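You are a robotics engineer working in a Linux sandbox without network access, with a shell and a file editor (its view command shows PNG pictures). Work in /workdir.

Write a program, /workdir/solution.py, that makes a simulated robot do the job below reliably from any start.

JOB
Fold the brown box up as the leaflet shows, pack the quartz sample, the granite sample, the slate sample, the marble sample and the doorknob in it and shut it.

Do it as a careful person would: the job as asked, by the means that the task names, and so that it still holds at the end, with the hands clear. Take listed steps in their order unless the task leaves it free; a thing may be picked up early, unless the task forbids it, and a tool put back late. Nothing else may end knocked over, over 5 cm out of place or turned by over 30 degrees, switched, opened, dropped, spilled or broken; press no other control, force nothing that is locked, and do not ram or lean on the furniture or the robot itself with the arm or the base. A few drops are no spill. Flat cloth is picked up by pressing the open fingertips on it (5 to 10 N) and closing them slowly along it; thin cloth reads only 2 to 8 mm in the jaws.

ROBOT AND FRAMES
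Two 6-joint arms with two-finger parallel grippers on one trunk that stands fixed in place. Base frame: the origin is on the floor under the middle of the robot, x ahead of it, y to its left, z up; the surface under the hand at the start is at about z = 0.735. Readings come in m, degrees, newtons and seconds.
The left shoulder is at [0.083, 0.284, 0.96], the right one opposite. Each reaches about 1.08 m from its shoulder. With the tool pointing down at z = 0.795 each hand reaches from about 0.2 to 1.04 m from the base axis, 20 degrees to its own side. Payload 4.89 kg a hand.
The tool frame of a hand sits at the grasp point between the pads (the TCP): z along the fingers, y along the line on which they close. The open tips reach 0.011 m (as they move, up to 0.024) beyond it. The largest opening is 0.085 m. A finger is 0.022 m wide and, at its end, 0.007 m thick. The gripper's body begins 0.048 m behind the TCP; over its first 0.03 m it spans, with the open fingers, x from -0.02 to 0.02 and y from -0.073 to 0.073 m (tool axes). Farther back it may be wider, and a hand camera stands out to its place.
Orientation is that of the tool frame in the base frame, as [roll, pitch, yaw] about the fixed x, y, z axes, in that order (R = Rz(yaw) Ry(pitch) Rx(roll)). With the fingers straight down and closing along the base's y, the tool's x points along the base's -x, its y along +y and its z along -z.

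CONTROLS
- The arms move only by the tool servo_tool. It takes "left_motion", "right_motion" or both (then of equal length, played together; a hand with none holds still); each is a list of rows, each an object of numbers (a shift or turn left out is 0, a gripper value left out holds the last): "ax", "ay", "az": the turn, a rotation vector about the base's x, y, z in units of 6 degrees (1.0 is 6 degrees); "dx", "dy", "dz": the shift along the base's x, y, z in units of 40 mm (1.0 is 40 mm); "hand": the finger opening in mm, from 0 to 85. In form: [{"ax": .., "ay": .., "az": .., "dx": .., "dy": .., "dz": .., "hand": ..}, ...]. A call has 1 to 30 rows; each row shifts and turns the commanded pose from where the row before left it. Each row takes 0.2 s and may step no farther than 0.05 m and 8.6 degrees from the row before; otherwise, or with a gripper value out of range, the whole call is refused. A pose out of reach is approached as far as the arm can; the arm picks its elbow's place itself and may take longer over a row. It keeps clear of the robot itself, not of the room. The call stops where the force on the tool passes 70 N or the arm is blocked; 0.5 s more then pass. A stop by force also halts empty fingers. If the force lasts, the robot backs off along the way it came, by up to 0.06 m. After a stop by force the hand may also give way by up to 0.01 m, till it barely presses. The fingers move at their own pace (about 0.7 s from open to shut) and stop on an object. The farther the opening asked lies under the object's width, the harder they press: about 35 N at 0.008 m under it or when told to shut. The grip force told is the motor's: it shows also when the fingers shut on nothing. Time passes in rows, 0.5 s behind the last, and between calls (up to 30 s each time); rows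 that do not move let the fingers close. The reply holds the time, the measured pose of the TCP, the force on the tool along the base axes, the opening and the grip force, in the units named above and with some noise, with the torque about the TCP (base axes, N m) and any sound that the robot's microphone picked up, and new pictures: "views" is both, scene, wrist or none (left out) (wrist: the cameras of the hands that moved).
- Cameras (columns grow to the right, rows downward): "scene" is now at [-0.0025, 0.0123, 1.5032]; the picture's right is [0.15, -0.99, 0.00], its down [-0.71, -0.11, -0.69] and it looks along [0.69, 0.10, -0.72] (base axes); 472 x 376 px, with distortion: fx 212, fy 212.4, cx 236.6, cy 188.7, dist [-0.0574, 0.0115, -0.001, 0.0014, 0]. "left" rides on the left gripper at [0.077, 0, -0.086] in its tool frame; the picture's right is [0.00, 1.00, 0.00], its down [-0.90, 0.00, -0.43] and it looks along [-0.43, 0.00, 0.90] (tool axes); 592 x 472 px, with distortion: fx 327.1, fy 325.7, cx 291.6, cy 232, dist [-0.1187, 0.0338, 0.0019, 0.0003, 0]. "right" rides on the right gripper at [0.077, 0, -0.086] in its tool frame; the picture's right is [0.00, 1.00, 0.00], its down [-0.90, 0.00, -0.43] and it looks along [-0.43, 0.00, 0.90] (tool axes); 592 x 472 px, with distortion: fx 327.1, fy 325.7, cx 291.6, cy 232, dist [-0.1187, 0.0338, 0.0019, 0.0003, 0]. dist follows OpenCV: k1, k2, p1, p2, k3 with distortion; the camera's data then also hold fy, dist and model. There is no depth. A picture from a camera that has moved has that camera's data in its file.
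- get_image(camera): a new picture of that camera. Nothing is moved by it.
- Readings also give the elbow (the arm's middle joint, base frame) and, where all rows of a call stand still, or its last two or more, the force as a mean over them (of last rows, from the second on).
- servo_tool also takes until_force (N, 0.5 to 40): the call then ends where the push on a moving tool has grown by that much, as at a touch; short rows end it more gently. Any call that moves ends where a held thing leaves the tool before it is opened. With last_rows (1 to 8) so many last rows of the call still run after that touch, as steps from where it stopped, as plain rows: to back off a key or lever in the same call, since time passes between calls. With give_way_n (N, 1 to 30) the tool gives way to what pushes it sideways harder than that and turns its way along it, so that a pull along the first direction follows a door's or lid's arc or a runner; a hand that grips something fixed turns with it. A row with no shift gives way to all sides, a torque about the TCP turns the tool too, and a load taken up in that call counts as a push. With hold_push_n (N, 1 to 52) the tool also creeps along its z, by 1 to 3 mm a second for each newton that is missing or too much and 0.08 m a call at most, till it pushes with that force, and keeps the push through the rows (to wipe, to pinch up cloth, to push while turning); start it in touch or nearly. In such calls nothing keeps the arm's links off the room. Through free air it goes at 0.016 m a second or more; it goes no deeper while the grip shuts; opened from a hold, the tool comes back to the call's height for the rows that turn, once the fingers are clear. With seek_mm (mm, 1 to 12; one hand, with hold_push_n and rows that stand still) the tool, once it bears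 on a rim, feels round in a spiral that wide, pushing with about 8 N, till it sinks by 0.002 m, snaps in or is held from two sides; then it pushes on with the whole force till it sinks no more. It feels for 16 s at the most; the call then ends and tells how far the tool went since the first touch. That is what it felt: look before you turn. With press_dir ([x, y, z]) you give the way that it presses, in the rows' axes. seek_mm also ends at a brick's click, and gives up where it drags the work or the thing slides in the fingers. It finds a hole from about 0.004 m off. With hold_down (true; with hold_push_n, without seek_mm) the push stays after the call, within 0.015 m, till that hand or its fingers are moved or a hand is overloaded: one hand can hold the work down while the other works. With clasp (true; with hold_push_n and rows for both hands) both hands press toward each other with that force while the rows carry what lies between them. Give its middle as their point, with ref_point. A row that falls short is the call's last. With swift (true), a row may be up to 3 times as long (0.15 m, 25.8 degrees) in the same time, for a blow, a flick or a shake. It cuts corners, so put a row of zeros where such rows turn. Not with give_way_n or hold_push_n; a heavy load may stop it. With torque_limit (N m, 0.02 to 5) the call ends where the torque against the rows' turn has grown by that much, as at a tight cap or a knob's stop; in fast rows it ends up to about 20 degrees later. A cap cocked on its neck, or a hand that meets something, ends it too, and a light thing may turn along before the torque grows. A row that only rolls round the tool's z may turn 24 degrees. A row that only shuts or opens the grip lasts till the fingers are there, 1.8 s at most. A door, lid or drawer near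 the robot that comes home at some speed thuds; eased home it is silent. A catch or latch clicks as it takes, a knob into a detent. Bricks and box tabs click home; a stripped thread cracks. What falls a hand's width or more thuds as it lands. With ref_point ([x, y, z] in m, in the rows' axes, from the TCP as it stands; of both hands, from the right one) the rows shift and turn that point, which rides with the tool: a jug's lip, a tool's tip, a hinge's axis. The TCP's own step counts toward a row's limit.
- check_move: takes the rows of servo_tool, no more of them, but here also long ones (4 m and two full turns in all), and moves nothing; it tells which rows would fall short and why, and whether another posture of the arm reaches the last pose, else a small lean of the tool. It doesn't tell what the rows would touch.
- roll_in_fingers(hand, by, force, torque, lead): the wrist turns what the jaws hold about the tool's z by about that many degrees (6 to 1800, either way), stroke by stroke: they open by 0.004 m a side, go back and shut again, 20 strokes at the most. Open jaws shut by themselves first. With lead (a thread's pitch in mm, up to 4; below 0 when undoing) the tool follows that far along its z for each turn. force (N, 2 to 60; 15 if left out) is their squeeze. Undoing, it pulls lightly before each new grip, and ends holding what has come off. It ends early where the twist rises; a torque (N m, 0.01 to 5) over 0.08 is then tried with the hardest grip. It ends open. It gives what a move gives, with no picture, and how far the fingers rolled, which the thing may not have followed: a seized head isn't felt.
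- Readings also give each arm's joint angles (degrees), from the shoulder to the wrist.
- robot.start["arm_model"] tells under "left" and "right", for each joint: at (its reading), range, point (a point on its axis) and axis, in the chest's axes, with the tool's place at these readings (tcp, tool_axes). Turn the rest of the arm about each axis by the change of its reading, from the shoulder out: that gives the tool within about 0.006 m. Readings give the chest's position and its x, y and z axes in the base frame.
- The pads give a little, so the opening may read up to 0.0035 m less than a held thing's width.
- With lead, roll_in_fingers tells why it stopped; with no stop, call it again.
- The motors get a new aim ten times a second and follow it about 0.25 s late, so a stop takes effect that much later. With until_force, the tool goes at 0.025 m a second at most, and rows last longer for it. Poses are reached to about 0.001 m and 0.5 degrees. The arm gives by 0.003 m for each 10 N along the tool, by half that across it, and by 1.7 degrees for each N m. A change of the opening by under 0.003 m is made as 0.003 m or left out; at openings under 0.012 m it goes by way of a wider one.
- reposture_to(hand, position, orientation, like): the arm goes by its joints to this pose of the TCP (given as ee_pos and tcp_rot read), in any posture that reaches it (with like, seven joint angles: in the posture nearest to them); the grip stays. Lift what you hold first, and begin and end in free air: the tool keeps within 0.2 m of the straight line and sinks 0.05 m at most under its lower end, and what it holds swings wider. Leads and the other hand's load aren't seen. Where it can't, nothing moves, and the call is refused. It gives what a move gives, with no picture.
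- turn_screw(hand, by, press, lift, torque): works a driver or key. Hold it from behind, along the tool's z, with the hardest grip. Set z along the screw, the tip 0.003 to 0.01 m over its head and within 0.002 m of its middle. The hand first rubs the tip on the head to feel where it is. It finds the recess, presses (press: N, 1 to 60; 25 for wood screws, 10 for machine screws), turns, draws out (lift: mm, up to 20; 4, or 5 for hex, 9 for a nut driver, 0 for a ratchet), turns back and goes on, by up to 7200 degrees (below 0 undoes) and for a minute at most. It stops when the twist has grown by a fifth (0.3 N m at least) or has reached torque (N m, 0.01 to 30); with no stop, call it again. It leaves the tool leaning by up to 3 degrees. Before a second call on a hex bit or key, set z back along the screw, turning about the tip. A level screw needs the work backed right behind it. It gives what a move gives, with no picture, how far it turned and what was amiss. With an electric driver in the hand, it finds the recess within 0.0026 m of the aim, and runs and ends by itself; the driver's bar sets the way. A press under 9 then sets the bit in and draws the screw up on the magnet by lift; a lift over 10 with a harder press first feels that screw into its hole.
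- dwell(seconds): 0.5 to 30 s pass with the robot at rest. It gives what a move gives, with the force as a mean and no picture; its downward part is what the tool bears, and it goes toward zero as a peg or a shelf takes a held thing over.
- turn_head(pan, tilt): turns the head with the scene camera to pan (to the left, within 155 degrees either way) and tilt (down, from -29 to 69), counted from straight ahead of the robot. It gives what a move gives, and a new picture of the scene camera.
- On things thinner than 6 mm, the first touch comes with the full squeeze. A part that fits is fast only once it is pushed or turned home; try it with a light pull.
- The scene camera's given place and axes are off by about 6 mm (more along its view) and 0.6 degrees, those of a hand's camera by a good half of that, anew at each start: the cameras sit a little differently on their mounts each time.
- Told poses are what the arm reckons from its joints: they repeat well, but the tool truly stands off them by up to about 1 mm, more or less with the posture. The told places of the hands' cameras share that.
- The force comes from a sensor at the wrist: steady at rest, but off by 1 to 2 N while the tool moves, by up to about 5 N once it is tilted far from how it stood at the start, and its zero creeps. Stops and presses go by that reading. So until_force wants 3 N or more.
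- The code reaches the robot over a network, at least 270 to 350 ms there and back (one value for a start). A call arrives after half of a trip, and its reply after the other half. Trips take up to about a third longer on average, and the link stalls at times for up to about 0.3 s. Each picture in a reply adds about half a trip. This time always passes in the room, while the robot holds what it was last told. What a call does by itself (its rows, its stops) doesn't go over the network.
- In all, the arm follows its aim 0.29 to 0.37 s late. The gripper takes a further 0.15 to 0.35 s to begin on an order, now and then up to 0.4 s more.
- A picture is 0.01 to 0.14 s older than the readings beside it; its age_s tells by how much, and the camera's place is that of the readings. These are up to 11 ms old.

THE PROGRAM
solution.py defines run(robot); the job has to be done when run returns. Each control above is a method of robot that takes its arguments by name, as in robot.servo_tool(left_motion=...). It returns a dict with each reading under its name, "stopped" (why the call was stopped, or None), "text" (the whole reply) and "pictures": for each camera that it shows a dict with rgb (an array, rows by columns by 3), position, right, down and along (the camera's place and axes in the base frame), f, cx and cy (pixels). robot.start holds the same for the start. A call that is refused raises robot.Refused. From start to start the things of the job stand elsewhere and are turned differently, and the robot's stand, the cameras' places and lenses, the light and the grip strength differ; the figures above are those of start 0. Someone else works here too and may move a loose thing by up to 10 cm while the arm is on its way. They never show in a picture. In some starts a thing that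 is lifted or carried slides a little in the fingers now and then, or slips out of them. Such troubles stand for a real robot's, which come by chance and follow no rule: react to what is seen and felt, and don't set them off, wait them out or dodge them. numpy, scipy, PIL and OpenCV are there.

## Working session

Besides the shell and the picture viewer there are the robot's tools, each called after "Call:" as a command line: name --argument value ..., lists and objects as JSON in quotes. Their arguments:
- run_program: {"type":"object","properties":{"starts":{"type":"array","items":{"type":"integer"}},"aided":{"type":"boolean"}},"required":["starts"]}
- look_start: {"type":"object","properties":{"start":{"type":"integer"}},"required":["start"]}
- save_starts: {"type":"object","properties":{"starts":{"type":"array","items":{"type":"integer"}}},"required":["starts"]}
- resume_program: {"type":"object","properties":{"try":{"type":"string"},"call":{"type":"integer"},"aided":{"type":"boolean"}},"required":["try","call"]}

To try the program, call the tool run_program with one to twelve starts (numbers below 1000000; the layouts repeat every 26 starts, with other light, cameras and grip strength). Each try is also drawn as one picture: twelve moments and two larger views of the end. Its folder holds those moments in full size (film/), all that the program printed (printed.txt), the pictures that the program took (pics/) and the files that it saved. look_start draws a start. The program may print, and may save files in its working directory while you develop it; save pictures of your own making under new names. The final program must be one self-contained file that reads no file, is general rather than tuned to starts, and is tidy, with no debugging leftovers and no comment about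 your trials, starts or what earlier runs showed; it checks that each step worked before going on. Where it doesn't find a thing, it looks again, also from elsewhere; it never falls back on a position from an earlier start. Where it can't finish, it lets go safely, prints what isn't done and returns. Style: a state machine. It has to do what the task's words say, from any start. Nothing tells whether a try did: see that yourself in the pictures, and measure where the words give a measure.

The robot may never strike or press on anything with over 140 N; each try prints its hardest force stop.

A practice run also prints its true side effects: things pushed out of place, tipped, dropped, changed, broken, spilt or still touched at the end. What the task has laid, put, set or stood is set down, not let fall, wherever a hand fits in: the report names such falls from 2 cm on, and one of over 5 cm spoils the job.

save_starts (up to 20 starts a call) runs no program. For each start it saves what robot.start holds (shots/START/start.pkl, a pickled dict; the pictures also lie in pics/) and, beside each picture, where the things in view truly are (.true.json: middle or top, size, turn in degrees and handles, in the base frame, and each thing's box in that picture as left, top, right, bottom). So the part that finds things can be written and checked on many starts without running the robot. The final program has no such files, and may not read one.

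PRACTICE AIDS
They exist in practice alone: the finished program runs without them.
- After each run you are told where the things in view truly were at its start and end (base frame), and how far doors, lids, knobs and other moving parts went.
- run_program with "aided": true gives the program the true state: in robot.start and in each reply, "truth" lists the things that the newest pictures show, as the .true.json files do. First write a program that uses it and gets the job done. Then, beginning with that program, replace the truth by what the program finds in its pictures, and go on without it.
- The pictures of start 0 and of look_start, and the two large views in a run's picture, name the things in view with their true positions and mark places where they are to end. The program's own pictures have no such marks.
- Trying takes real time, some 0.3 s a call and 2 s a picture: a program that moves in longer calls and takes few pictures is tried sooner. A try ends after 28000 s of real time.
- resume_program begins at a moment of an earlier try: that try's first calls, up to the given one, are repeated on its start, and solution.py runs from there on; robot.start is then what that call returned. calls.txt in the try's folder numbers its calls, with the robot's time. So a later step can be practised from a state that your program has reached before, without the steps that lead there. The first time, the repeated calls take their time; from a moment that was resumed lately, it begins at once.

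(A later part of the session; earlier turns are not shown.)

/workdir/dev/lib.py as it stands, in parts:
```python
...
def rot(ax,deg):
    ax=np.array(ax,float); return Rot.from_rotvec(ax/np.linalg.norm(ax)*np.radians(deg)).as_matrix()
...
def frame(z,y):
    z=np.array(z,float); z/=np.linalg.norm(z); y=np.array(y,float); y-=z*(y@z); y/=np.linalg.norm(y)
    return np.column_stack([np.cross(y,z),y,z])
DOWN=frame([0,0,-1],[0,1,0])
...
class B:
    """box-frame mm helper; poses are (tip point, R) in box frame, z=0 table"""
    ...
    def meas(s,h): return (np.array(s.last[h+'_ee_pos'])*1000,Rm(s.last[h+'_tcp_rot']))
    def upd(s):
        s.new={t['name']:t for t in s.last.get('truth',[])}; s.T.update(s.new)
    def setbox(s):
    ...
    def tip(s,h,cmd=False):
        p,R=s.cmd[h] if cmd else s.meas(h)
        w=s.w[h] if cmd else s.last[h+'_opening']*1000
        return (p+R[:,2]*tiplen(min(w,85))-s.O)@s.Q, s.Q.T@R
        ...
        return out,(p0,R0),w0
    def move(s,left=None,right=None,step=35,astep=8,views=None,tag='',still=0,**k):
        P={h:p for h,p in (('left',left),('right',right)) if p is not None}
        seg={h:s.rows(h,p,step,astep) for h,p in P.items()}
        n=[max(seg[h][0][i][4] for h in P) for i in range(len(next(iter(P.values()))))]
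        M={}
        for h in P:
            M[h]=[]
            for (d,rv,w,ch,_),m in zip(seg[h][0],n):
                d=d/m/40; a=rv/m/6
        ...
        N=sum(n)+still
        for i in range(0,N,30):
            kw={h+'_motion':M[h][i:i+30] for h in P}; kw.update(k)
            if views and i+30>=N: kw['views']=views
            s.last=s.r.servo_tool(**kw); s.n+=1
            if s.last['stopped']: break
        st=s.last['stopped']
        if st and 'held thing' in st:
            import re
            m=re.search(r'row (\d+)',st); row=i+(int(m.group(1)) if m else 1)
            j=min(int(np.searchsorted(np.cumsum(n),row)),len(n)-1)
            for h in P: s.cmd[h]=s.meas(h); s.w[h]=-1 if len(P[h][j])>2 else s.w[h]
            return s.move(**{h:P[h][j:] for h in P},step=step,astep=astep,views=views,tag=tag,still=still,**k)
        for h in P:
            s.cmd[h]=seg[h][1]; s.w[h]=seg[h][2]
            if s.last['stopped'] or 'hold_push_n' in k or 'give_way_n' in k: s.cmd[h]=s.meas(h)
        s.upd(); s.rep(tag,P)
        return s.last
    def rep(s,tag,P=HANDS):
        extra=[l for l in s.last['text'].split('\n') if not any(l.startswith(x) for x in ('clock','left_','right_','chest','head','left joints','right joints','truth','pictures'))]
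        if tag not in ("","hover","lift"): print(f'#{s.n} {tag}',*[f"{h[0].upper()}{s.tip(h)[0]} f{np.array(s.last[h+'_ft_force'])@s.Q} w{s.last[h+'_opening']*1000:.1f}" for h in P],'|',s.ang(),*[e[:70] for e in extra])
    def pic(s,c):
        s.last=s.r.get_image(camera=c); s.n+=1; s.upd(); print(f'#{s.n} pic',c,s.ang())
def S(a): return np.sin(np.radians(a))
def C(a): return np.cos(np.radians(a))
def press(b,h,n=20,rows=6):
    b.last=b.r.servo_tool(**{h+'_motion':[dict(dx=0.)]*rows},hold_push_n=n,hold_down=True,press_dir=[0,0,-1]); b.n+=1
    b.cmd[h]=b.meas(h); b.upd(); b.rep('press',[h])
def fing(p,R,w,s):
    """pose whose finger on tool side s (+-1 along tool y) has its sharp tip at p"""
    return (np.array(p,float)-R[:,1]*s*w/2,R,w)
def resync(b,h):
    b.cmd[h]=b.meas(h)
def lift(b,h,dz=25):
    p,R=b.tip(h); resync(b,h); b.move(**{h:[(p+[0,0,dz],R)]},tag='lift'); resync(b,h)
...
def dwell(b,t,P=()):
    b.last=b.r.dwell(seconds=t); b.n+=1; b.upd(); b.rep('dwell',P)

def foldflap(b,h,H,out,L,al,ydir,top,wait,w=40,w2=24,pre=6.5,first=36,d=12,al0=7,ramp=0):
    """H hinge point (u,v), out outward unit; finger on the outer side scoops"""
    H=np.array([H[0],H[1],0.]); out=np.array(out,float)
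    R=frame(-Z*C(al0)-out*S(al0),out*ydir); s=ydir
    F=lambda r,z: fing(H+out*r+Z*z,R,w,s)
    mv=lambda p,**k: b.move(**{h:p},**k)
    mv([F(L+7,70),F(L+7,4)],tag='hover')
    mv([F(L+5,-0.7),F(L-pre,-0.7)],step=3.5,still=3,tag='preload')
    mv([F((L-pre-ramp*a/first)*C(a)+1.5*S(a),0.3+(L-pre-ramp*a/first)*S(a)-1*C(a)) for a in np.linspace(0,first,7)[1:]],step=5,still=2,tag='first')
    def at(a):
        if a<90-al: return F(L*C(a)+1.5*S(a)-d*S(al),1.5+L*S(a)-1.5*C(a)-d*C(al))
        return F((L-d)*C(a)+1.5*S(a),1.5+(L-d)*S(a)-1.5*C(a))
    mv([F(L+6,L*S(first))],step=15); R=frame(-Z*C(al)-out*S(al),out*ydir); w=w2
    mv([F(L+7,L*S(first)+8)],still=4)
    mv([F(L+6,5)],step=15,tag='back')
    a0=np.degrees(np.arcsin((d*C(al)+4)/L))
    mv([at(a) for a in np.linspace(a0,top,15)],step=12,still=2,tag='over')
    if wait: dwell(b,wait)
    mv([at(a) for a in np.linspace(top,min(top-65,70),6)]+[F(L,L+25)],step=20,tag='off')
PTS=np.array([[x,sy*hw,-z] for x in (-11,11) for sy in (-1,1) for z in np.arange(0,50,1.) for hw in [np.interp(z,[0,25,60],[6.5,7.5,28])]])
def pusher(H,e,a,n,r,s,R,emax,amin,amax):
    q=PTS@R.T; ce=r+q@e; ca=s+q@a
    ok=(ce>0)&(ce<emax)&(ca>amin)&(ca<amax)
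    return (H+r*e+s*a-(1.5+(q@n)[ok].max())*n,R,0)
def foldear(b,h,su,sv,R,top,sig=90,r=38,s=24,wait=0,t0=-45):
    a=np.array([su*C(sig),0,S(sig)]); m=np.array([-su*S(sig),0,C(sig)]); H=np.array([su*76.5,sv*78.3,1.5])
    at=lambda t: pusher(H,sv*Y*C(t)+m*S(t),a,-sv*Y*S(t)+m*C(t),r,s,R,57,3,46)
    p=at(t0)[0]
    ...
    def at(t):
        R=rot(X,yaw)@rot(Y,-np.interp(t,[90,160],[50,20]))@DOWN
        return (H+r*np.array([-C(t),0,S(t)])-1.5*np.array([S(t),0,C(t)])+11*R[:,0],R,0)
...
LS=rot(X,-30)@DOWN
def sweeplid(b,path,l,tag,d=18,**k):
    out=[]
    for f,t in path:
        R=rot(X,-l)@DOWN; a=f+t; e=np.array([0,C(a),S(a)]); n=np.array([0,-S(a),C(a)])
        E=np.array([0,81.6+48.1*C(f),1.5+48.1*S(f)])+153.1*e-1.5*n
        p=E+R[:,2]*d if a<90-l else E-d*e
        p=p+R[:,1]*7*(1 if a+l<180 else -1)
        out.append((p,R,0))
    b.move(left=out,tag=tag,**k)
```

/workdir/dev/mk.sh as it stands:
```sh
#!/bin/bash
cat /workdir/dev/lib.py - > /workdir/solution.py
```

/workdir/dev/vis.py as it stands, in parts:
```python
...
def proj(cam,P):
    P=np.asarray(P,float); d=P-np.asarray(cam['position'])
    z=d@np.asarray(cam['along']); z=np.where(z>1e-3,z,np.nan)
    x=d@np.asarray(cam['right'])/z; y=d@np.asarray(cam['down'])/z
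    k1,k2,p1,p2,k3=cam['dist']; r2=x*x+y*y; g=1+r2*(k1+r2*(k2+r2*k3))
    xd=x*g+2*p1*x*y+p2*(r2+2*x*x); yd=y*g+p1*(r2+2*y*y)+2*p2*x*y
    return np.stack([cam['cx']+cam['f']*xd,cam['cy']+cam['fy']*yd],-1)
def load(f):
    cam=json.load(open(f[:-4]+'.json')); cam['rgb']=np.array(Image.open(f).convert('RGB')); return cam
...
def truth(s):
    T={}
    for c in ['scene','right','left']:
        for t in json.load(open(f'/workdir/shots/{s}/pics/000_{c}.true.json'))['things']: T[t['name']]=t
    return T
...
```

View /workdir/runs/023_start0/film.png

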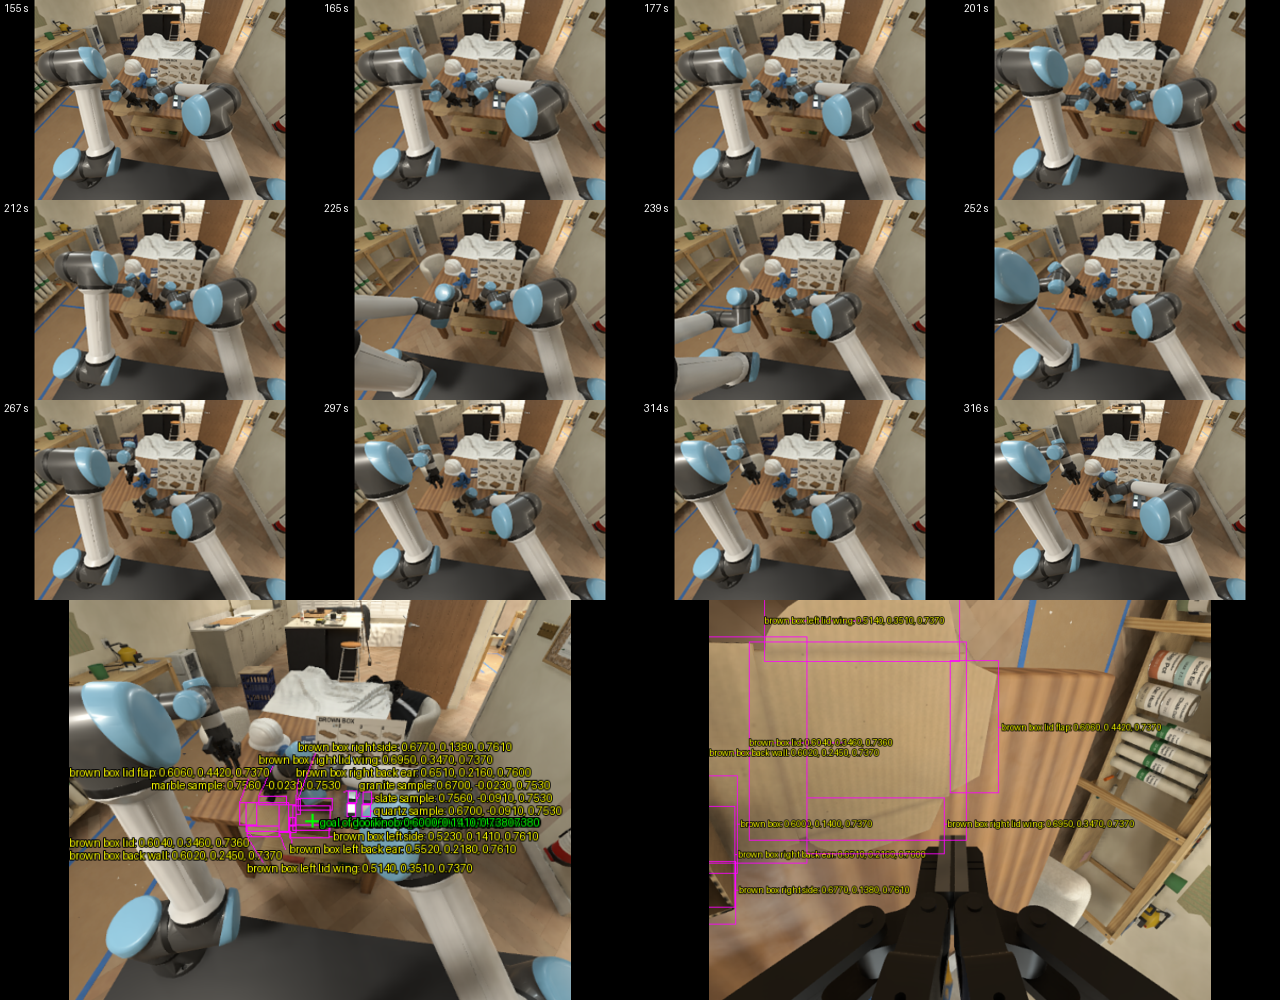

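```bash
cd /workdir
python3 - <<'E'
s=open('dev/lib.py').read()
s=s.replace("        s.upd(); s.rep(tag,P)\n        return s.last","""        s.upd(); s.rep(tag,P)
        for h in P:
            if np.linalg.norm(s.cmd[h][0]-s.meas(h)[0])>25 or st:
                print('SHORT',h,s.cmd[h][0]-s.meas(h)[0],s.last[h+'_joint angles'],st,[l[:200] for l in s.last['text'].split('\\n') if not l.startswith(('left_','right_','truth','chest','head','clock'))]); raise SystemExit
        return s.last""")
a=s.index("    mv([F(L+7,70),F(L+7,4)]"); e=s.index("    if wait: dwell(b,wait)\n    mv([at(a)")
s=s[:a]+'''    def at(a):
        if a<90-al:
            l=L-(0 if first else np.interp(a,[0,20,50],[pre,pre,0]))
            return F(l*C(a)+1.5*S(a)-d*S(al),1.5+l*S(a)-1.5*C(a)-d*C(al))
        return F((L-d)*C(a)+1.5*S(a),1.5+(L-d)*S(a)-1.5*C(a))
    if first:
        mv([F(L+7,70),F(L+7,4)],tag='hover')
        mv([F(L+5,-0.7),F(L-pre,-0.7)],step=3.5,still=3,tag='preload')
        mv([F((L-pre-ramp*a/first)*C(a)+1.5*S(a),0.3+(L-pre-ramp*a/first)*S(a)-1*C(a)) for a in np.linspace(0,first,7)[1:]],step=5,still=2,tag='first')
        mv([F(L+6,L*S(first))],step=15); R=frame(-Z*C(al)-out*S(al),out*ydir); w=w2
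        mv([F(L+7,L*S(first)+8)],still=4)
        mv([F(L+6,5)],step=15)
        a0=np.degrees(np.arcsin((d*C(al)+4)/L))
    else:
        R=frame(-Z*C(al)-out*S(al),out*ydir); a0=0
        mv([F(L+7,70),F(L+7,-d*C(al))],tag='hover')
    mv([at(a) for a in np.linspace(a0,top,17)],step=10,still=2,tag='over')
'''+s[e:]
s=s[:s.index("def sweeplid")]+'''def lidpose(f,t,l,u,Lr=153.1,d=15):
    R=rot(X,-l)@DOWN; a=f+t; e=np.array([0,C(a),S(a)]); n=np.array([0,-S(a),C(a)])
    E=np.array([u,81.6+48.1*C(f),1.5+48.1*S(f)])+Lr*e-1.5*n
    p=E+R[:,2]*d if a<90-l else E-d*e
    return (p+R[:,1]*7*np.clip((180-a-l)/15,-1,1),R,0)
def raiselid(b,u,Lr,top):
    p,R,_=lidpose(-2,0,50,u,Lr)
    b.move(left=[(p+[0,30,90],R,0),(p+[0,25,0],R,0)],tag='hover')
    b.move(left=[lidpose(f,0,50,u,Lr) for f in np.linspace(-2,top,13)],step=18,still=2,tag='raise')
'''
open('dev/lib.py','w').write(s)
E
dev/mk.sh <<'E'
def run(robot):
    b=B(robot); b.show='Lbe Rbe B lid Lw Rw fl'.split()
    b.move(left=[([-40,230,170],DOWN,0)],views='wrist',tag='ears')
    raiselid(b,-92,141.7,97)
    b.move(left=[lidpose(f,0,50,-92,141.7) for f in (80,65,50,35,25)],tag='let')
    p,R=b.tip('left'); b.move(left=[(p+[0,70,0],R,0),(p+[0,100,80],LS,0)],tag='away')
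    lift(b,'right',110)
    RH=rot(Y,-10)@rot(X,35)@DOWN
    b.move(right=[([0,120,190],RH,0),([0,175,140],RH,0)])
    b.move(right=[([0,190,60],RH,0),([0,190,10],RH,0)],step=15); press(b,'right',35)
    b.move(left=[([-110,260,110],frame(-Z,X),40)])
    foldflap(b,'left',[-72,235],-X,39.5,22,-1,178,5,d=10,first=0,pre=4)
    b.move(left=[([-110,260,110],frame(-Z,X),40),([110,260,110],frame(-Z,X),40)])
    foldflap(b,'left',[72,235],X,39.5,12,1,178,5,d=10,first=40)
    b.move(left=[([60,330,100],DOWN,40)])
    foldflap(b,'left',[0,282.8],Y,38.7,12,1,178,5,d=10,first=40)
    b.move(left=[([0,370,120],DOWN,0)])
    p,R=b.tip('right'); resync(b,'right')
    b.move(right=[(p+[0,-10,50],R,0),(p+[0,-60,130],R,0),([0,0,130],R,0)],tag='free')
E
```

```text
(no output)
```

Call:
resume_program --try "023_start0" --call 72 --aided true

```text
start 0: the program ran to its end; ended at 326 s after 36 calls; force stops 0; side effects: none; picture: runs/024_start0/film.png
truly, at the start (base frame, m): brown box middle [0.674, 0.248, 0.736], turned -3.0 degrees; quartz sample middle [0.67, -0.091, 0.753], turned -90.0 degrees; brown box inside top [0.674, 0.25, 0.738], turned -3.0 degrees; granite sample middle [0.67, -0.023, 0.753], turned -90.0 degrees; slate sample middle [0.756, -0.091, 0.753], turned -90.0 degrees; marble sample middle [0.756, -0.023, 0.753], turned -90.0 degrees; doorknob middle [0.832, -0.057, 0.754], turned -90.0 degrees; brown box back wall middle [0.68, 0.354, 0.736], turned to -0.0 degrees (shut 90.0, open 0.0); brown box left back ear middle [0.58, 0.359, 0.736], turned to 0.0 degrees (shut 90.0, open 0.0); brown box lid middle [0.687, 0.454, 0.736], turned to 0.0 degrees (shut 90.0, open 0.0); brown box left lid wing middle [0.596, 0.463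, 0.736], turned to 0.0 degrees (shut 90.0, open 0.0); brown box right back ear middle [0.781, 0.347, 0.736], turned to 0.0 degrees (shut 90.0, open 0.0); brown box right lid wing middle [0.777, 0.452, 0.736], turned to 0.0 degrees (shut 90.0, open 0.0); brown box left side middle [0.574, 0.254, 0.736], turned to -0.0 degrees (shut 90.0, open 0.0); brown box lid flap middle [0.692, 0.55, 0.736], turned to 0.0 degrees (shut 90.0, open 0.0); blue swatch board middle [0.75, -0.057, 0.739], turned -90.0 degrees
truly, at the end (base frame, m): brown box middle [0.601, 0.139, 0.736], turned -1.0 degrees; brown box inside top [0.601, 0.141, 0.738], turned -1.0 degrees; granite sample middle [0.67, -0.023, 0.753], turned -90.0 degrees; marble sample middle [0.756, -0.023, 0.753], turned -90.0 degrees; brown box wall top middle [0.599, 0.061, 0.785], turned to 80.9 degrees (shut 90.0, open 0.0); brown box inner wall middle [0.599, 0.065, 0.762], turned to 98.1 degrees (shut 90.0, open 0.0); brown box front wall middle [0.599, 0.058, 0.761], turned to 89.5 degrees (shut 90.0, open 0.0); brown box left side middle [0.524, 0.141, 0.761], turned to 88.9 degrees (shut 90.0, open 0.0); brown box left front ear middle [0.552, 0.062, 0.761], turned to 89.6 degrees (shut 90.0, open 0.0); brown box lid flap middle [0.605, 0.381, 0.854], turned to 99.2 degrees (shut 90.0, open 0.0); brown box right side middle [0.677, 0.138, 0.761], turned to 90.4 degrees (shut 90.0, open 0.0); brown box left back ear middle [0.552, 0.218, 0.761], turned to 91.0 degrees (shut 90.0, open 0.0); brown box right back ear middle [0.651, 0.216, 0.76], turned to 90.8 degrees (shut 90.0, open 0.0); brown box back wall middle [0.603, 0.242, 0.749], turned to 30.7 degrees (shut 90.0, open 0.0); brown box lid middle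 [0.604, 0.328, 0.8], turned to 0.1 degrees (shut 90.0, open 0.0); brown box left lid wing middle [0.536, 0.323, 0.817], turned to 101.8 degrees (shut 90.0, open 0.0)
truly, parts that move: brown box back wall turns from 90 (shut) to 0 (open) degrees: -0 at the start, -0 to 89.4 on the way, 30.7 at the end; brown box left back ear turns from 90 (shut) to 0 (open) degrees: 0 at the start, -24.4 to 172 on the way, 91 at the end; brown box lid turns from 90 (shut) to 0 (open) degrees: 0 at the start, -0.8 to 0.1 on the way, 0.1 at the end; brown box left lid wing turns from 90 (shut) to 0 (open) degrees: 0 at the start, 0 to 172 on the way, 101.8 at the end; brown box right back ear turns from 90 (shut) to 0 (open) degrees: 0 at the start, -28.7 to 172 on the way, 90.8 at the end; brown box right lid wing turns from 90 (shut) to 0 (open) degrees: 0 at the start, 0 to 172 on the way, 101.2 at the end; brown box left side turns from 90 (shut) to 0 (open) degrees: -0 at the start, -0 to 90.5 on the way, 88.9 at the end; brown box lid flap turns from 90 (shut) to 0 (open) degrees: 0 at the start, 0 to 172 on the way, 99.2 at the end
box [600. 139. 735.] -0.8
#1 ears L[-40.1 230.3 170.1] f[ 0.3 -0.6 -0.5] w0.0 | Lbe=92 Rbe=91 B=0 lid? Lw? Rw? fl? b[0 0 1]
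#3 raise L[-92.8  66.  169.2] f[0.9 2.1 0.9] w0.0 | Lbe? Rbe=91 B=89 lid? Lw=0 Rw? fl? b[0 1 1]
#4 let L[-92.3 246.6  64.4] f[1.3 0.9 1.2] w0.0 | Lbe=92 Rbe=91 B? lid? Lw=0 Rw? fl? b[0 1 1]
#5 away L[-92.6 346.2 143.8] f[0.8 0.6 0.8] w0.0 | Lbe=92 Rbe=91 B=34 lid? Lw? Rw? fl? b[0 1 1]
#9 press R[ -0.4 190.2   5.1] f[-5.5 -5.9 34.6] w0.0 | Lbe=91 Rbe=91 B=28 lid=0 Lw=0 Rw=0 fl=0 b[ 0 11 40]
#12 over L[-24.4 234.4  14. ] f[0.4 0.8 5.3] w40.3 | Lbe=91 Rbe=91 B=28 lid=0 Lw=172 Rw=0 fl=0 b[ 0 11 40]
#13 dwell | Lbe=91 Rbe=91 B=28 lid=0 Lw=172 Rw=0 fl=0 b[ 1 11 40]
#14 off L[-93.3 234.3  72.1] f[1.6 1.  0.5] w40.0 | Lbe=91 Rbe=91 B=28 lid=0 Lw=102 Rw=0 fl=0 b[ 1 11 40]
#17 preload L[ 91.1 234.5   3.7] f[16.  -0.9 -0.5] w42.3 | Lbe=91 Rbe=91 B=28 lid=0 Lw=102 Rw=2 fl=0 b[ 1 11 40]
#18 first L[ 83.  234.7  25.9] f[12.5 -0.2  2.9] w42.0 | Lbe=91 Rbe=91 B=28 lid=0 Lw=102 Rw=37 fl=0 b[ 1 11 40]
#22 over L[ 31.3 234.7   8.8] f[ 0.5 -0.3  5.1] w24.1 | Lbe=91 Rbe=91 B=28 lid=0 Lw=102 Rw=172 fl=0 b[ 1 11 40]
#23 dwell | Lbe=91 Rbe=91 B=28 lid=0 Lw=102 Rw=172 fl=0 b[ 1 11 40]
#24 off L[ 99.4 234.1  66.5] f[-0.3 -1.2 -0.7] w24.1 | Lbe=91 Rbe=91 B=28 lid=0 Lw=102 Rw=101 fl=0 b[ 1 11 40]
#27 preload L[  0.4 301.6   3.3] f[ 0.6 19.   0.2] w42.8 | Lbe=91 Rbe=91 B=28 lid=0 Lw=102 Rw=101 fl=1 b[ 1 11 40]
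#28 first L[  0.2 293.6  26.3] f[-1.2 13.9  6.1] w42.0 | Lbe=91 Rbe=91 B=28 lid=0 Lw=102 Rw=101 fl=37 b[ 1 11 40]
#32 over L[  0.4 243.3   8.9] f[0.6 1.9 7.4] w24.1 | Lbe=91 Rbe=91 B=28 lid=0 Lw=102 Rw=101 fl=172 b[ 1 11 40]
#33 dwell | Lbe=91 Rbe=91 B=28 lid=0 Lw=102 Rw=101 fl=172 b[ 1 11 40]
#34 off L[  0.  310.   66.4] f[ 0.  -0.4  0.1] w24.1 | Lbe=91 Rbe=91 B=28 lid=0 Lw=102 Rw=101 fl=99 b[ 1 11 40]
#36 free R[ -0.5  -1.1 109.5] f[1.6 0.7 0.6] w0.0 | Lbe=91 Rbe=91 B? lid? Lw? Rw? fl=99 b[1 0 1]
```

```bash
cd /workdir
python3 - <<'E'
import sys,glob; sys.path.insert(0,'/workdir/dev')
from vis import *
f=sorted(glob.glob('/workdir/runs/016_start0/pics/*right.png'))[1]
c=load(f)
cam=dict(c); cam['position']=[0.077,0,-0.086]; al=np.array([-0.43,0,0.90]); al/=np.linalg.norm(al)
cam['along']=al; cam['right']=[0,1,0]; cam['down']=np.cross(al,[0,1,0])
ys=np.arange(-75,75,.25); zs=np.arange(30,-60,-.25)
Yy,Zz=np.meshgrid(ys,zs); P=np.stack([np.full_like(Yy,11),Yy,Zz],-1)/1000
m=np.nan_to_num(proj(cam,P),nan=-9).astype(np.float32)
im=cv2.remap(c['rgb'],m[...,0],m[...,1],cv2.INTER_CUBIC); im=(255*(im/255.)**.5).astype(np.uint8)
for y in range(-70,71,10): cv2.line(im,(int((y+75)*4),0),(int((y+75)*4),400),(0,255,0) if y else (255,0,0),1)
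for d in range(0,81,10): r=int((30-23.3+d)*4); cv2.line(im,(0,r),(600,r),(0,255,0),1); cv2.putText(im,str(d),(2,r-2),0,.4,(255,255,0))
k=c['rgb']
s=load('/workdir/shots/0/pics/000_right.png'); p=proj(s,[.79,-.057,.75]).astype(int)
crop=cv2.resize(s['rgb'][max(0,p[1]-110):p[1]+70,max(0,p[0]-90):p[0]+90],(360,360),interpolation=cv2.INTER_CUBIC)
Image.fromarray(np.hstack([im,crop])).save('/workdir/dev/t.png')
T=truth(0); print(T['doorknob']); print(T['slate sample'])
E
```

```text
{'name': 'doorknob', 'centre': [0.832, -0.057, 0.754], 'size': [0.032, 0.032, 0.022], 'yaw': -90.0, 'tilt': 0, 'foot_top_z': [0.743, 0.765], 'box': [-12, 262, 18, 286]}
{'name': 'slate sample', 'centre': [0.756, -0.091, 0.753], 'size': [0.036, 0.056, 0.02], 'yaw': -90.0, 'tilt': 0, 'foot_top_z': [0.743, 0.763]}
```

View /workdir/dev/t.png

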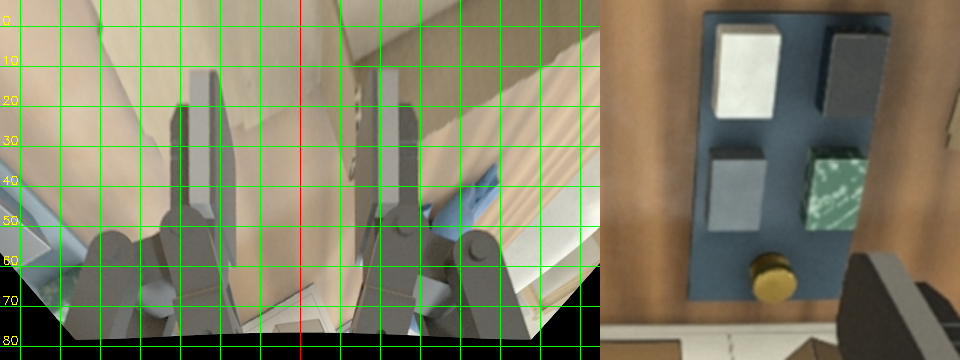

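```bash
cd /workdir
cat >> dev/lib.py <<'E'
def touchdown(b,h,p,R,w):
    b.move(**{h:[(p,R,w)]},step=3,until_force=4,soft=True); resync(b,h); return b.tip(h)[0]
def pack(b,name,u,v,yaw,lean,wd,v2=None):
    t=b.T[name]; c=(np.array(t['centre'])*1000-b.O)@b.Q; h='right'
    R=rot(Z,(t['yaw']+90-b.yaw) if wd>33 else 0)@rot(Y,-lean)@DOWN; zb=t['foot_top_z'][0]*1000-735
    c=np.array([c[0],c[1],zb+6])+np.array([R[0,2],R[1,2],0])*7
    b.move(right=[([c[0],c[1],85],R,wd+18),(c+[0,0,25],R,wd+18)]); b.move(right=[(c,R,wd+18)],step=10,still=1)
    b.last=b.r.servo_tool(right_motion=[dict(hand=wd-10.)]); b.w[h]=wd-10; w=b.w[h]
    R2=rot(Z,yaw)@rot(Y,-lean)@DOWN; g=np.array([u,v,0])+np.array([R2[0,2],R2[1,2],0])*7
    b.move(right=[([c[0],c[1],72],R),(g+[0,0,72],R2),(g+[0,0,22],R2)],step=20,tag='carry')
    p=touchdown(b,h,g+[0,0,3],R2,w); b.rep('down',[h])
    b.move(right=[(p,R2,wd+8)],still=4)
    if v2:
        p[2]=17; b.move(right=[(p,R2,wd+8)],still=1); b.last=b.r.servo_tool(right_motion=[dict(hand=wd-10.)]); b.w[h]=w
        q=np.array([p[0],v2,20]); b.move(right=[(p+[0,0,3],R2),(q,R2)],step=6)
        p=touchdown(b,h,q-[0,0,8],R2,w); b.rep('down2',[h]); b.move(right=[(p,R2,wd+6)],still=4)
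    b.move(right=[([p[0],p[1],85],R2)],step=20)
E
python3 - <<'E'
s=open('/workdir/dev/lib.py').read()
s=s.replace("tag='',still=0,**k):","tag='',still=0,soft=False,**k):").replace("if np.linalg.norm(s.cmd[h][0]-s.meas(h)[0])>25 or st:","if np.linalg.norm(s.cmd[h][0]-s.meas(h)[0])>25 or (st and not soft):")
open('/workdir/dev/lib.py','w').write(s)
E
dev/mk.sh <<'E'
def run(robot):
    b=B(robot); b.show=[]
    b.move(right=[([60,-150,200],DOWN,54)],views='both'); b.setbox()
    pack(b,'quartz sample',-31,-19,0,10,36,-36); pack(b,'granite sample',31,-19,0,10,36,-36)
    pack(b,'slate sample',-31,16,0,10,36); pack(b,'marble sample',31,16,0,10,36)
    pack(b,'doorknob',0,57,90,18,32)
    b.move(right=[([0,-30,200],DOWN,85)],views='wrist')
    b.move(right=[([0,-200,120],rot(X,30)@DOWN,0)],views='scene'); b.setbox(); b.show='B lid Lw Rw fl'.split()
    p,R,_=lidpose(12,0,50,0)
    b.move(left=[(p+[0,40,90],R,0),(p+[0,30,0],R,0)],tag='hover')
    b.move(left=[lidpose(f,0,50,0) for f in np.linspace(12,90,9)],step=18,still=2,tag='raise')
    for ts in ((10,20,30),(40,50,60),(68,74),(80,85),(90,92)):
        b.move(left=[lidpose(90,t,np.interp(t,[0,90],[50,25]),0) for t in ts],step=12,still=2,tag='shut')
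    p,R=b.tip('left'); b.move(left=[(p+[0,0,40],R),(p+[0,60,130],R)],step=10,still=2,tag='free')
E
```

```text
(no output)
```

Call:
resume_program --try "024_start0" --call 108 --aided true

```text
start 0: the program ran to its end; ended at 471 s after 57 calls; force stops 0; side effects: none; picture: runs/025_start0/film.png
truly, at the start (base frame, m): brown box middle [0.674, 0.248, 0.736], turned -3.0 degrees; quartz sample middle [0.67, -0.091, 0.753], turned -90.0 degrees; brown box inside top [0.674, 0.25, 0.738], turned -3.0 degrees; granite sample middle [0.67, -0.023, 0.753], turned -90.0 degrees; slate sample middle [0.756, -0.091, 0.753], turned -90.0 degrees; marble sample middle [0.756, -0.023, 0.753], turned -90.0 degrees; doorknob middle [0.832, -0.057, 0.754], turned -90.0 degrees; brown box back wall middle [0.68, 0.354, 0.736], turned to -0.0 degrees (shut 90.0, open 0.0); brown box left back ear middle [0.58, 0.359, 0.736], turned to 0.0 degrees (shut 90.0, open 0.0); brown box lid middle [0.687, 0.454, 0.736], turned to 0.0 degrees (shut 90.0, open 0.0); brown box left lid wing middle [0.596, 0.463, 0.736], turned to 0.0 degrees (shut 90.0, open 0.0); brown box right back ear middle [0.781, 0.347, 0.736], turned to 0.0 degrees (shut 90.0, open 0.0); brown box right lid wing middle [0.777, 0.452, 0.736], turned to 0.0 degrees (shut 90.0, open 0.0); brown box left side middle [0.574, 0.254, 0.736], turned to -0.0 degrees (shut 90.0, open 0.0); brown box lid flap middle [0.692, 0.55, 0.736], turned to 0.0 degrees (shut 90.0, open 0.0); blue swatch board middle [0.75, -0.057, 0.739], turned -90.0 degrees
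truly, at the end (base frame, m): brown box middle [0.601, 0.139, 0.736], turned -1.0 degrees; quartz sample middle [0.568, 0.101, 0.748], turned -92.0 degrees; brown box inside top [0.601, 0.141, 0.738], turned -1.0 degrees; granite sample middle [0.631, 0.101, 0.748], turned -92.0 degrees; slate sample middle [0.57, 0.155, 0.748], turned -91.0 degrees; marble sample middle [0.632, 0.154, 0.748], turned -91.0 degrees; doorknob middle [0.83, -0.059, 0.754], turned -89.0 degrees; brown box lid flap middle [0.602, 0.211, 0.919], turned to 99.2 degrees (shut 90.0, open 0.0); brown box lid middle [0.603, 0.241, 0.849], turned to 48.5 degrees (shut 90.0, open 0.0); brown box left lid wing middle [0.534, 0.224, 0.849], turned to 101.7 degrees (shut 90.0, open 0.0); brown box right lid wing middle [0.671, 0.221, 0.849], turned to 101.2 degrees (shut 90.0, open 0.0); brown box wall top middle [0.599, 0.061, 0.785], turned to 80.9 degrees (shut 90.0, open 0.0); brown box front wall middle [0.599, 0.058, 0.761], turned to 89.5 degrees (shut 90.0, open 0.0); brown box inner wall middle [0.6, 0.065, 0.762], turned to 98.1 degrees (shut 90.0, open 0.0); brown box left front ear middle [0.552, 0.062, 0.761], turned to 89.6 degrees (shut 90.0, open 0.0); brown box right front ear middle [0.647, 0.06, 0.76], turned to 89.6 degrees (shut 90.0, open 0.0)
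truly, parts that move: brown box back wall turns from 90 (shut) to 0 (open) degrees: -0 at the start, -0 to 90.5 on the way, 90.5 at the end; brown box left back ear turns from 90 (shut) to 0 (open) degrees: 0 at the start, 0 to 91.6 on the way, 91 at the end; brown box lid turns from 90 (shut) to 0 (open) degrees: 0 at the start, -0.8 to 90.1 on the way, 48.5 at the end; brown box left lid wing turns from 90 (shut) to 0 (open) degrees: 0 at the start, 0 to 172 on the way, 101.7 at the end; brown box right back ear turns from 90 (shut) to 0 (open) degrees: 0 at the start, 0 to 91.4 on the way, 90.8 at the end; brown box right lid wing turns from 90 (shut) to 0 (open) degrees: 0 at the start, 0 to 172 on the way, 101.2 at the end; brown box left side turns from 90 (shut) to 0 (open) degrees: -0 at the start, -0 to 88.9 on the way, 88.9 at the end; brown box lid flap turns from 90 (shut) to 0 (open) degrees: 0 at the start, 0 to 172 on the way, 99.2 at the end
box [601. 139. 735.] -1.2
box [601. 139. 735.] -1.2
#4 carry R[-30.4 -19.5  22.2] f[ 0.6  0.  -1.2] w36.1 |  b[0 0 1]
#5 down R[-30.1 -19.3   5.9] f[0.9 0.7 0.1] w36.1 |  b[0 0 1] stopped in row 7 (right hand): the force on the tool changed by as muc
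#9 down2 R[-30.7 -36.   15.9] f[1.1 1.1 1. ] w36.1 |  b[0 0 1] stopped in row 3 (right hand): the force on the tool changed by as muc
#14 carry R[ 31.9 -19.3  23.6] f[ 0.1  0.5 -0.7] w36.1 |  b[0 0 1]
#15 down R[ 32.5 -19.4   6.7] f[0.4 0.3 0.8] w36.1 |  b[0 0 1] stopped in row 7 (right hand): the force on the tool changed by as muc
#19 down2 R[ 32.3 -35.7  15.6] f[ 1.4 -0.1 -0.4] w36.1 |  b[0 0 1] stopped in row 3 (right hand): the force on the tool changed by as muc
#24 carry R[-30.3  15.3  22.9] f[-0.1 -0.  -0.5] w36.1 |  b[0 0 1]
#25 down R[-30.   15.3   6.5] f[0.9 0.3 0.9] w36.1 |  b[0 0 1] stopped in row 7 (right hand): the force on the tool changed by as muc
#30 carry R[32.2 16.3 22.9] f[ 0.8  0.5 -1.2] w36.1 |  b[0 0 1]
#31 down R[32.  16.5  6.3] f[0.2 0.9 0.3] w36.1 |  b[0 0 1] stopped in row 7 (right hand): the force on the tool changed by as muc
#37 carry R[ 0.3 59.6 21.4] f[ 0.9 -0.1  0.7] w22.1 |  b[0 0 1]
#38 down R[ 0.6 59.5  6.2] f[ 1.1 -0.5  1.1] w22.4 |  b[0 0 1] stopped in row 7 (right hand): the force on the tool changed by as muc
box [601. 139. 735.] -1.2
#44 raise L[ -0.9  87.8 183.5] f[0.7 1.  0.9] w0.0 | B=85 lid=6 Lw=102 Rw=101 fl=99 b[0 0 1]
#45 shut L[ -1.2  19.2 166.3] f[1.5 1.8 1.5] w0.0 | B=90 lid=29 Lw=102 Rw=101 fl=99 b[0 0 1]
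#46 shut L[ -1.3 -37.8 122.2] f[0.3 1.4 1.5] w0.0 | B? lid=59 Lw=102 Rw=101 fl=99 b[0 0 1]
#47 shut L[ -1.8 -55.6  93.2] f[0.4 0.9 1.5] w0.0 | B? lid=73 Lw=102 Rw=101 fl=99 b[0 0 1]
#48 shut L[ -1.5 -62.2  67.6] f[1.  0.4 1.7] w0.0 | B? lid=83 Lw=102 Rw=101 fl=99 b[0 0 1]
#49 shut L[ -1.3 -62.5  50.9] f[-0.   0.7  1.1] w0.0 | B? lid=90 Lw=102 Rw=101 fl=99 b[0 0 1]
#50 free L[ -3.2  -1.9 181.9] f[0.7 0.7 0.6] w0.0 | B? lid=48 Lw=102 Rw=101 fl=99 b[0 0 1]
```

```bash
cd /workdir
python3 - <<'E'
s=open('/workdir/dev/lib.py').read()
s=s.replace("            import re\n","            import re; print('LEFT',s.n,st[:20],[s.last[h+'_opening'] for h in P])\n")
s=s.replace("b.w[h]=wd-10; w=b.w[h]","b.w[h]=wd-10; w=b.w[h]; b.upd()\n    if wd<33: b.rep('grip',[h]); print(b.last['right_gripper_force'],b.T[name]['centre'])")
s=s.replace(",step=20,tag='carry')",",step=20,tag='carry' if wd<33 else '')").replace("p=touchdown(b,h,g+[0,0,3],R2,w); b.rep('down',[h])","p=touchdown(b,h,g+[0,0,3],R2,w)").replace("b.rep('down2',[h]); ","")
s+='''
def two(t,w=70,r=56,u=0,back=0):
    P=np.array([81.6-r*S(t)+1.5*C(t),49.7+r*C(t)+1.5*S(t)]); dv=83.1-P[0]
    l=np.degrees(np.arccos(dv/w))
    return fing([u,P[0]+back*S(l),P[1]+back*C(l)],rot(X,-l)@DOWN,w,-1)
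def shut(b):
    p,R,_=lidpose(12,0,50,0)
    b.move(left=[(p+[0,40,90],R,0),(p+[0,30,0],R,0)],tag='hover')
    b.move(left=[lidpose(f,0,50,0) for f in np.linspace(12,90,9)]+[lidpose(90,t,50,0) for t in (10,20,30,40,50,60,68)],step=18,still=2,tag='stage1')
    b.move(left=[lidpose(90,t,50,0) for t in (55,40,25,10)]+[two(40,back=90)],step=25,still=2,tag='free')
    RG=rot(X,15)@DOWN; G=lambda v,z: fing([0,v,z],RG,14,1)[:2]+(0,)
    b.move(left=[two(40,back=30),two(40),two(53),two(66)],right=[G(-135,110),G(-125,85),G(-125,85),G(-110,80)],step=10,still=2,tag='two')
    b.move(right=[G(-88,79),G(-75,69),G(-60,62)],step=5,still=2,tag='push')
    b.move(left=[two(74)],right=[G(-61,58)],step=4,astep=2,still=2,tag='74')
    b.move(left=[two(80,r=58)],right=[G(-66,57)],step=4,astep=2,still=2,tag='80')
    b.move(right=[G(-95,62),G(-110,100)],step=10,tag='out')
    b.move(left=[two(91,r=62)],step=4,astep=2,still=2,tag='91')
    b.move(left=[two(91,r=62,back=80)],step=10,still=2,tag='free')
    RP=rot(X,20)@DOWN
    b.move(right=[([0,-55,100],RP,0),([0,-55,60],RP,0)]); b.move(right=[([0,-55,50],RP,0)],step=3,still=2,tag='home')
    b.move(right=[([0,-55,100],RP,0)],step=10,tag='off'); dwell(b,10)
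'''
open('/workdir/dev/lib.py','w').write(s)
E
dev/mk.sh <<'E'
def run(robot):
    b=B(robot); b.show='B lid Lw Rw fl'.split()
    b.O=np.array([600.,139,735]); b.yaw=-0.8; b.Q=rot(Z,-.8); q=b.rep; b.rep=lambda *a: None
    b.move(left=[([60,330,100],DOWN,40)])
    foldflap(b,'left',[0,282.8],Y,38.7,12,1,133,0,d=10,first=40,pre=5.5)
    b.rep=q; b.rep('flap',[])
    b.move(left=[([0,370,120],DOWN,0)])
    p,R=b.tip('right'); resync(b,'right')
    b.move(right=[(p+[0,-10,50],R,0),(p+[0,-60,130],R,0),([0,0,130],R,0)])
    b.move(right=[([60,-150,200],DOWN,54)],views='both'); b.setbox()
    pack(b,'quartz sample',-31,-19,0,10,36,-36); pack(b,'granite sample',31,-19,0,10,36,-36)
    pack(b,'slate sample',-31,16,0,10,36); pack(b,'marble sample',31,16,0,10,36)
    b.move(right=[([200,-190,150],rot(Y,-18)@DOWN,54)],views='wrist')
    pack(b,'doorknob',0,57,90,18,32)
    b.move(right=[([0,-200,120],rot(X,30)@DOWN,0)],views='both'); b.setbox()
    shut(b)
E
```

```text
(no output)
```

Call:
resume_program --try "024_start0" --call 96 --aided true

```text
start 0: the program ran to its end; ended at 494 s after 76 calls; force stops 0; side effects: none; picture: runs/026_start0/film.png
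truly, at the start (base frame, m): brown box middle [0.674, 0.248, 0.736], turned -3.0 degrees; quartz sample middle [0.67, -0.091, 0.753], turned -90.0 degrees; brown box inside top [0.674, 0.25, 0.738], turned -3.0 degrees; granite sample middle [0.67, -0.023, 0.753], turned -90.0 degrees; slate sample middle [0.756, -0.091, 0.753], turned -90.0 degrees; marble sample middle [0.756, -0.023, 0.753], turned -90.0 degrees; doorknob middle [0.832, -0.057, 0.754], turned -90.0 degrees; brown box back wall middle [0.68, 0.354, 0.736], turned to -0.0 degrees (shut 90.0, open 0.0); brown box left back ear middle [0.58, 0.359, 0.736], turned to 0.0 degrees (shut 90.0, open 0.0); brown box lid middle [0.687, 0.454, 0.736], turned to 0.0 degrees (shut 90.0, open 0.0); brown box left lid wing middle [0.596, 0.463, 0.736], turned to 0.0 degrees (shut 90.0, open 0.0); brown box right back ear middle [0.781, 0.347, 0.736], turned to 0.0 degrees (shut 90.0, open 0.0); brown box right lid wing middle [0.777, 0.452, 0.736], turned to 0.0 degrees (shut 90.0, open 0.0); brown box left side middle [0.574, 0.254, 0.736], turned to -0.0 degrees (shut 90.0, open 0.0); brown box lid flap middle [0.692, 0.55, 0.736], turned to 0.0 degrees (shut 90.0, open 0.0); blue swatch board middle [0.75, -0.057, 0.739], turned -90.0 degrees
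truly, at the end (base frame, m): brown box middle [0.601, 0.139, 0.736], turned -1.0 degrees; quartz sample middle [0.67, -0.09, 0.753], turned -90.0 degrees; brown box inside top [0.601, 0.141, 0.738], turned -1.0 degrees; granite sample middle [0.632, 0.1, 0.748], turned -91.0 degrees; slate sample middle [0.57, 0.156, 0.748], turned -91.0 degrees; marble sample middle [0.633, 0.154, 0.748], turned -91.0 degrees; doorknob middle [0.602, 0.196, 0.749], turned 3.0 degrees; brown box wall top middle [0.6, 0.06, 0.785], turned to 80.9 degrees (shut 90.0, open 0.0); brown box lid flap middle [0.6, 0.069, 0.763], turned to 86.5 degrees (shut 90.0, open 0.0); brown box inner wall middle [0.6, 0.064, 0.762], turned to 98.1 degrees (shut 90.0, open 0.0); brown box back wall middle [0.602, 0.222, 0.761], turned to 87.5 degrees (shut 90.0, open 0.0); brown box front wall middle [0.6, 0.057, 0.761], turned to 89.5 degrees (shut 90.0, open 0.0); brown box lid middle [0.601, 0.146, 0.784], turned to 93.2 degrees (shut 90.0, open 0.0); brown box left front ear middle [0.553, 0.061, 0.761], turned to 89.6 degrees (shut 90.0, open 0.0); brown box right back ear middle [0.651, 0.217, 0.76], turned to 89.4 degrees (shut 90.0, open 0.0); brown box right front ear middle [0.647, 0.06, 0.76], turned to 89.6 degrees (shut 90.0, open 0.0)
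truly, parts that move: brown box back wall turns from 90 (shut) to 0 (open) degrees: -0 at the start, -0 to 90.5 on the way, 87.5 at the end; brown box left back ear turns from 90 (shut) to 0 (open) degrees: 0 at the start, 0 to 91.6 on the way, 89.3 at the end; brown box lid turns from 90 (shut) to 0 (open) degrees: 0 at the start, -0.8 to 93.2 on the way, 93.2 at the end; brown box left lid wing turns from 90 (shut) to 0 (open) degrees: 0 at the start, 0 to 172 on the way, 101.2 at the end; brown box right back ear turns from 90 (shut) to 0 (open) degrees: 0 at the start, 0 to 91.4 on the way, 89.4 at the end; brown box right lid wing turns from 90 (shut) to 0 (open) degrees: 0 at the start, 0 to 172 on the way, 101.1 at the end; brown box left side turns from 90 (shut) to 0 (open) degrees: -0 at the start, -0 to 89.1 on the way, 89.1 at the end; brown box lid flap turns from 90 (shut) to 0 (open) degrees: 0 at the start, 0 to 130.4 on the way, 86.5 at the end
box [601. 150. 735.] -0.8
#9 flap | B=28 lid=0 Lw=102 Rw=101 fl=68 b[ 1 11 40]
box [601. 139. 735.] -1.2
LEFT 15 stopped in row 4 (ri [0.026]
#48 grip R[ 238.5 -191.2   12.1] f[ 0.  -0.3  0. ] w31.6 | B? lid=-0 Lw=102 Rw=101 fl=68 b[ 0 -1  1]
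27.8 [0.833, -0.057, 0.754]
#49 carry R[-0.9 60.1 22.4] f[ 1.1  0.  -0.5] w31.6 | B=31 lid? Lw? Rw? fl=68 b[ 0 -1  1]
box [601. 138. 735.] -1.2
#56 stage1 L[  0.  -49.4 108.9] f[1.  2.2 1.2] w0.0 | B? lid=66 Lw=102 Rw=101 fl=68 b[0 0 1]
#57 free L[ -0.1 142.4 110.5] f[1.5 1.7 1.1] w70.3 | B=51 lid=34 Lw=102 Rw=101 fl=68 b[0 0 1]
#58 two L[-0.  57.9 51. ] f[0.6 1.8 1.9] w70.3 R[   0.2 -116.3   79.1] f[ 1.6 -0.7 -0.5] w0.0 | B=90 lid=63 Lw? Rw=101 fl=68 b[0 0 1]
#59 push R[  0.9 -68.   62.1] f[ 0.1 -8.5  2.1] w0.0 | B=84 lid=70 Lw? Rw? fl=106 b[0 1 1]
#60 74 L[ 0.2 58.4 50.2] f[-1.   5.7 14.5] w72.8 R[  0.8 -70.8  56.5] f[  0.  -10.4  -0.9] w0.0 | B=85 lid=72 Lw? Rw? fl=104 b[0 1 1]
LEFT 61 stopped in row 3 (le [0.0703, 0.0]
#62 80 L[ 0.4 54.6 45.1] f[1.3 3.9 7.8] w71.7 R[  0.7 -73.   53.7] f[ 2.3 -2.3 -2.8] w0.0 | B=90 lid=75 Lw? Rw? fl=115 b[0 1 1]
#63 out R[   0.3 -116.3   97.7] f[ 0.8  0.  -1.6] w0.0 | B=90 lid=78 Lw=101 Rw=101 fl=97 b[0 1 1]
#64 91 L[ 0.4 51.5 35.9] f[0.1 1.3 2.4] w70.3 | B=90 lid=89 Lw=101 Rw=101 fl? b[0 1 1]
#65 free L[  0.   84.6 107.3] f[-0.3  0.7  0.7] w70.3 | B=87 lid=88 Lw? Rw? fl=90 b[0 1 1]
#67 home R[  0.2 -54.9  50.2] f[ 1.2 -1.   0.8] w0.0 | B=88 lid=93 Lw=101 Rw? fl=86 b[0 1 1]
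#68 off R[  0.1 -55.1  99.8] f[ 1.1  0.  -0.2] w0.0 | B=88 lid=93 Lw? Rw? fl=86 b[0 1 1]
#69 dwell | B=88 lid=93 Lw? Rw? fl=86 b[0 1 1]
```

```bash
cd /workdir
cp dev/lib.py dev/lib_exp_final.py
python3 - <<'E'
from PIL import Image
W,H=296,236
im=Image.new('RGB',(W*6,H*5))
for s in range(26):
    im.paste(Image.open(f'/workdir/shots/{s}/pics/000_left.png').convert('RGB').resize((W,H),Image.LANCZOS),(s%6*W,s//6*H))
im.save('/workdir/dev/t.png')
E
```

```text
(no output)
```

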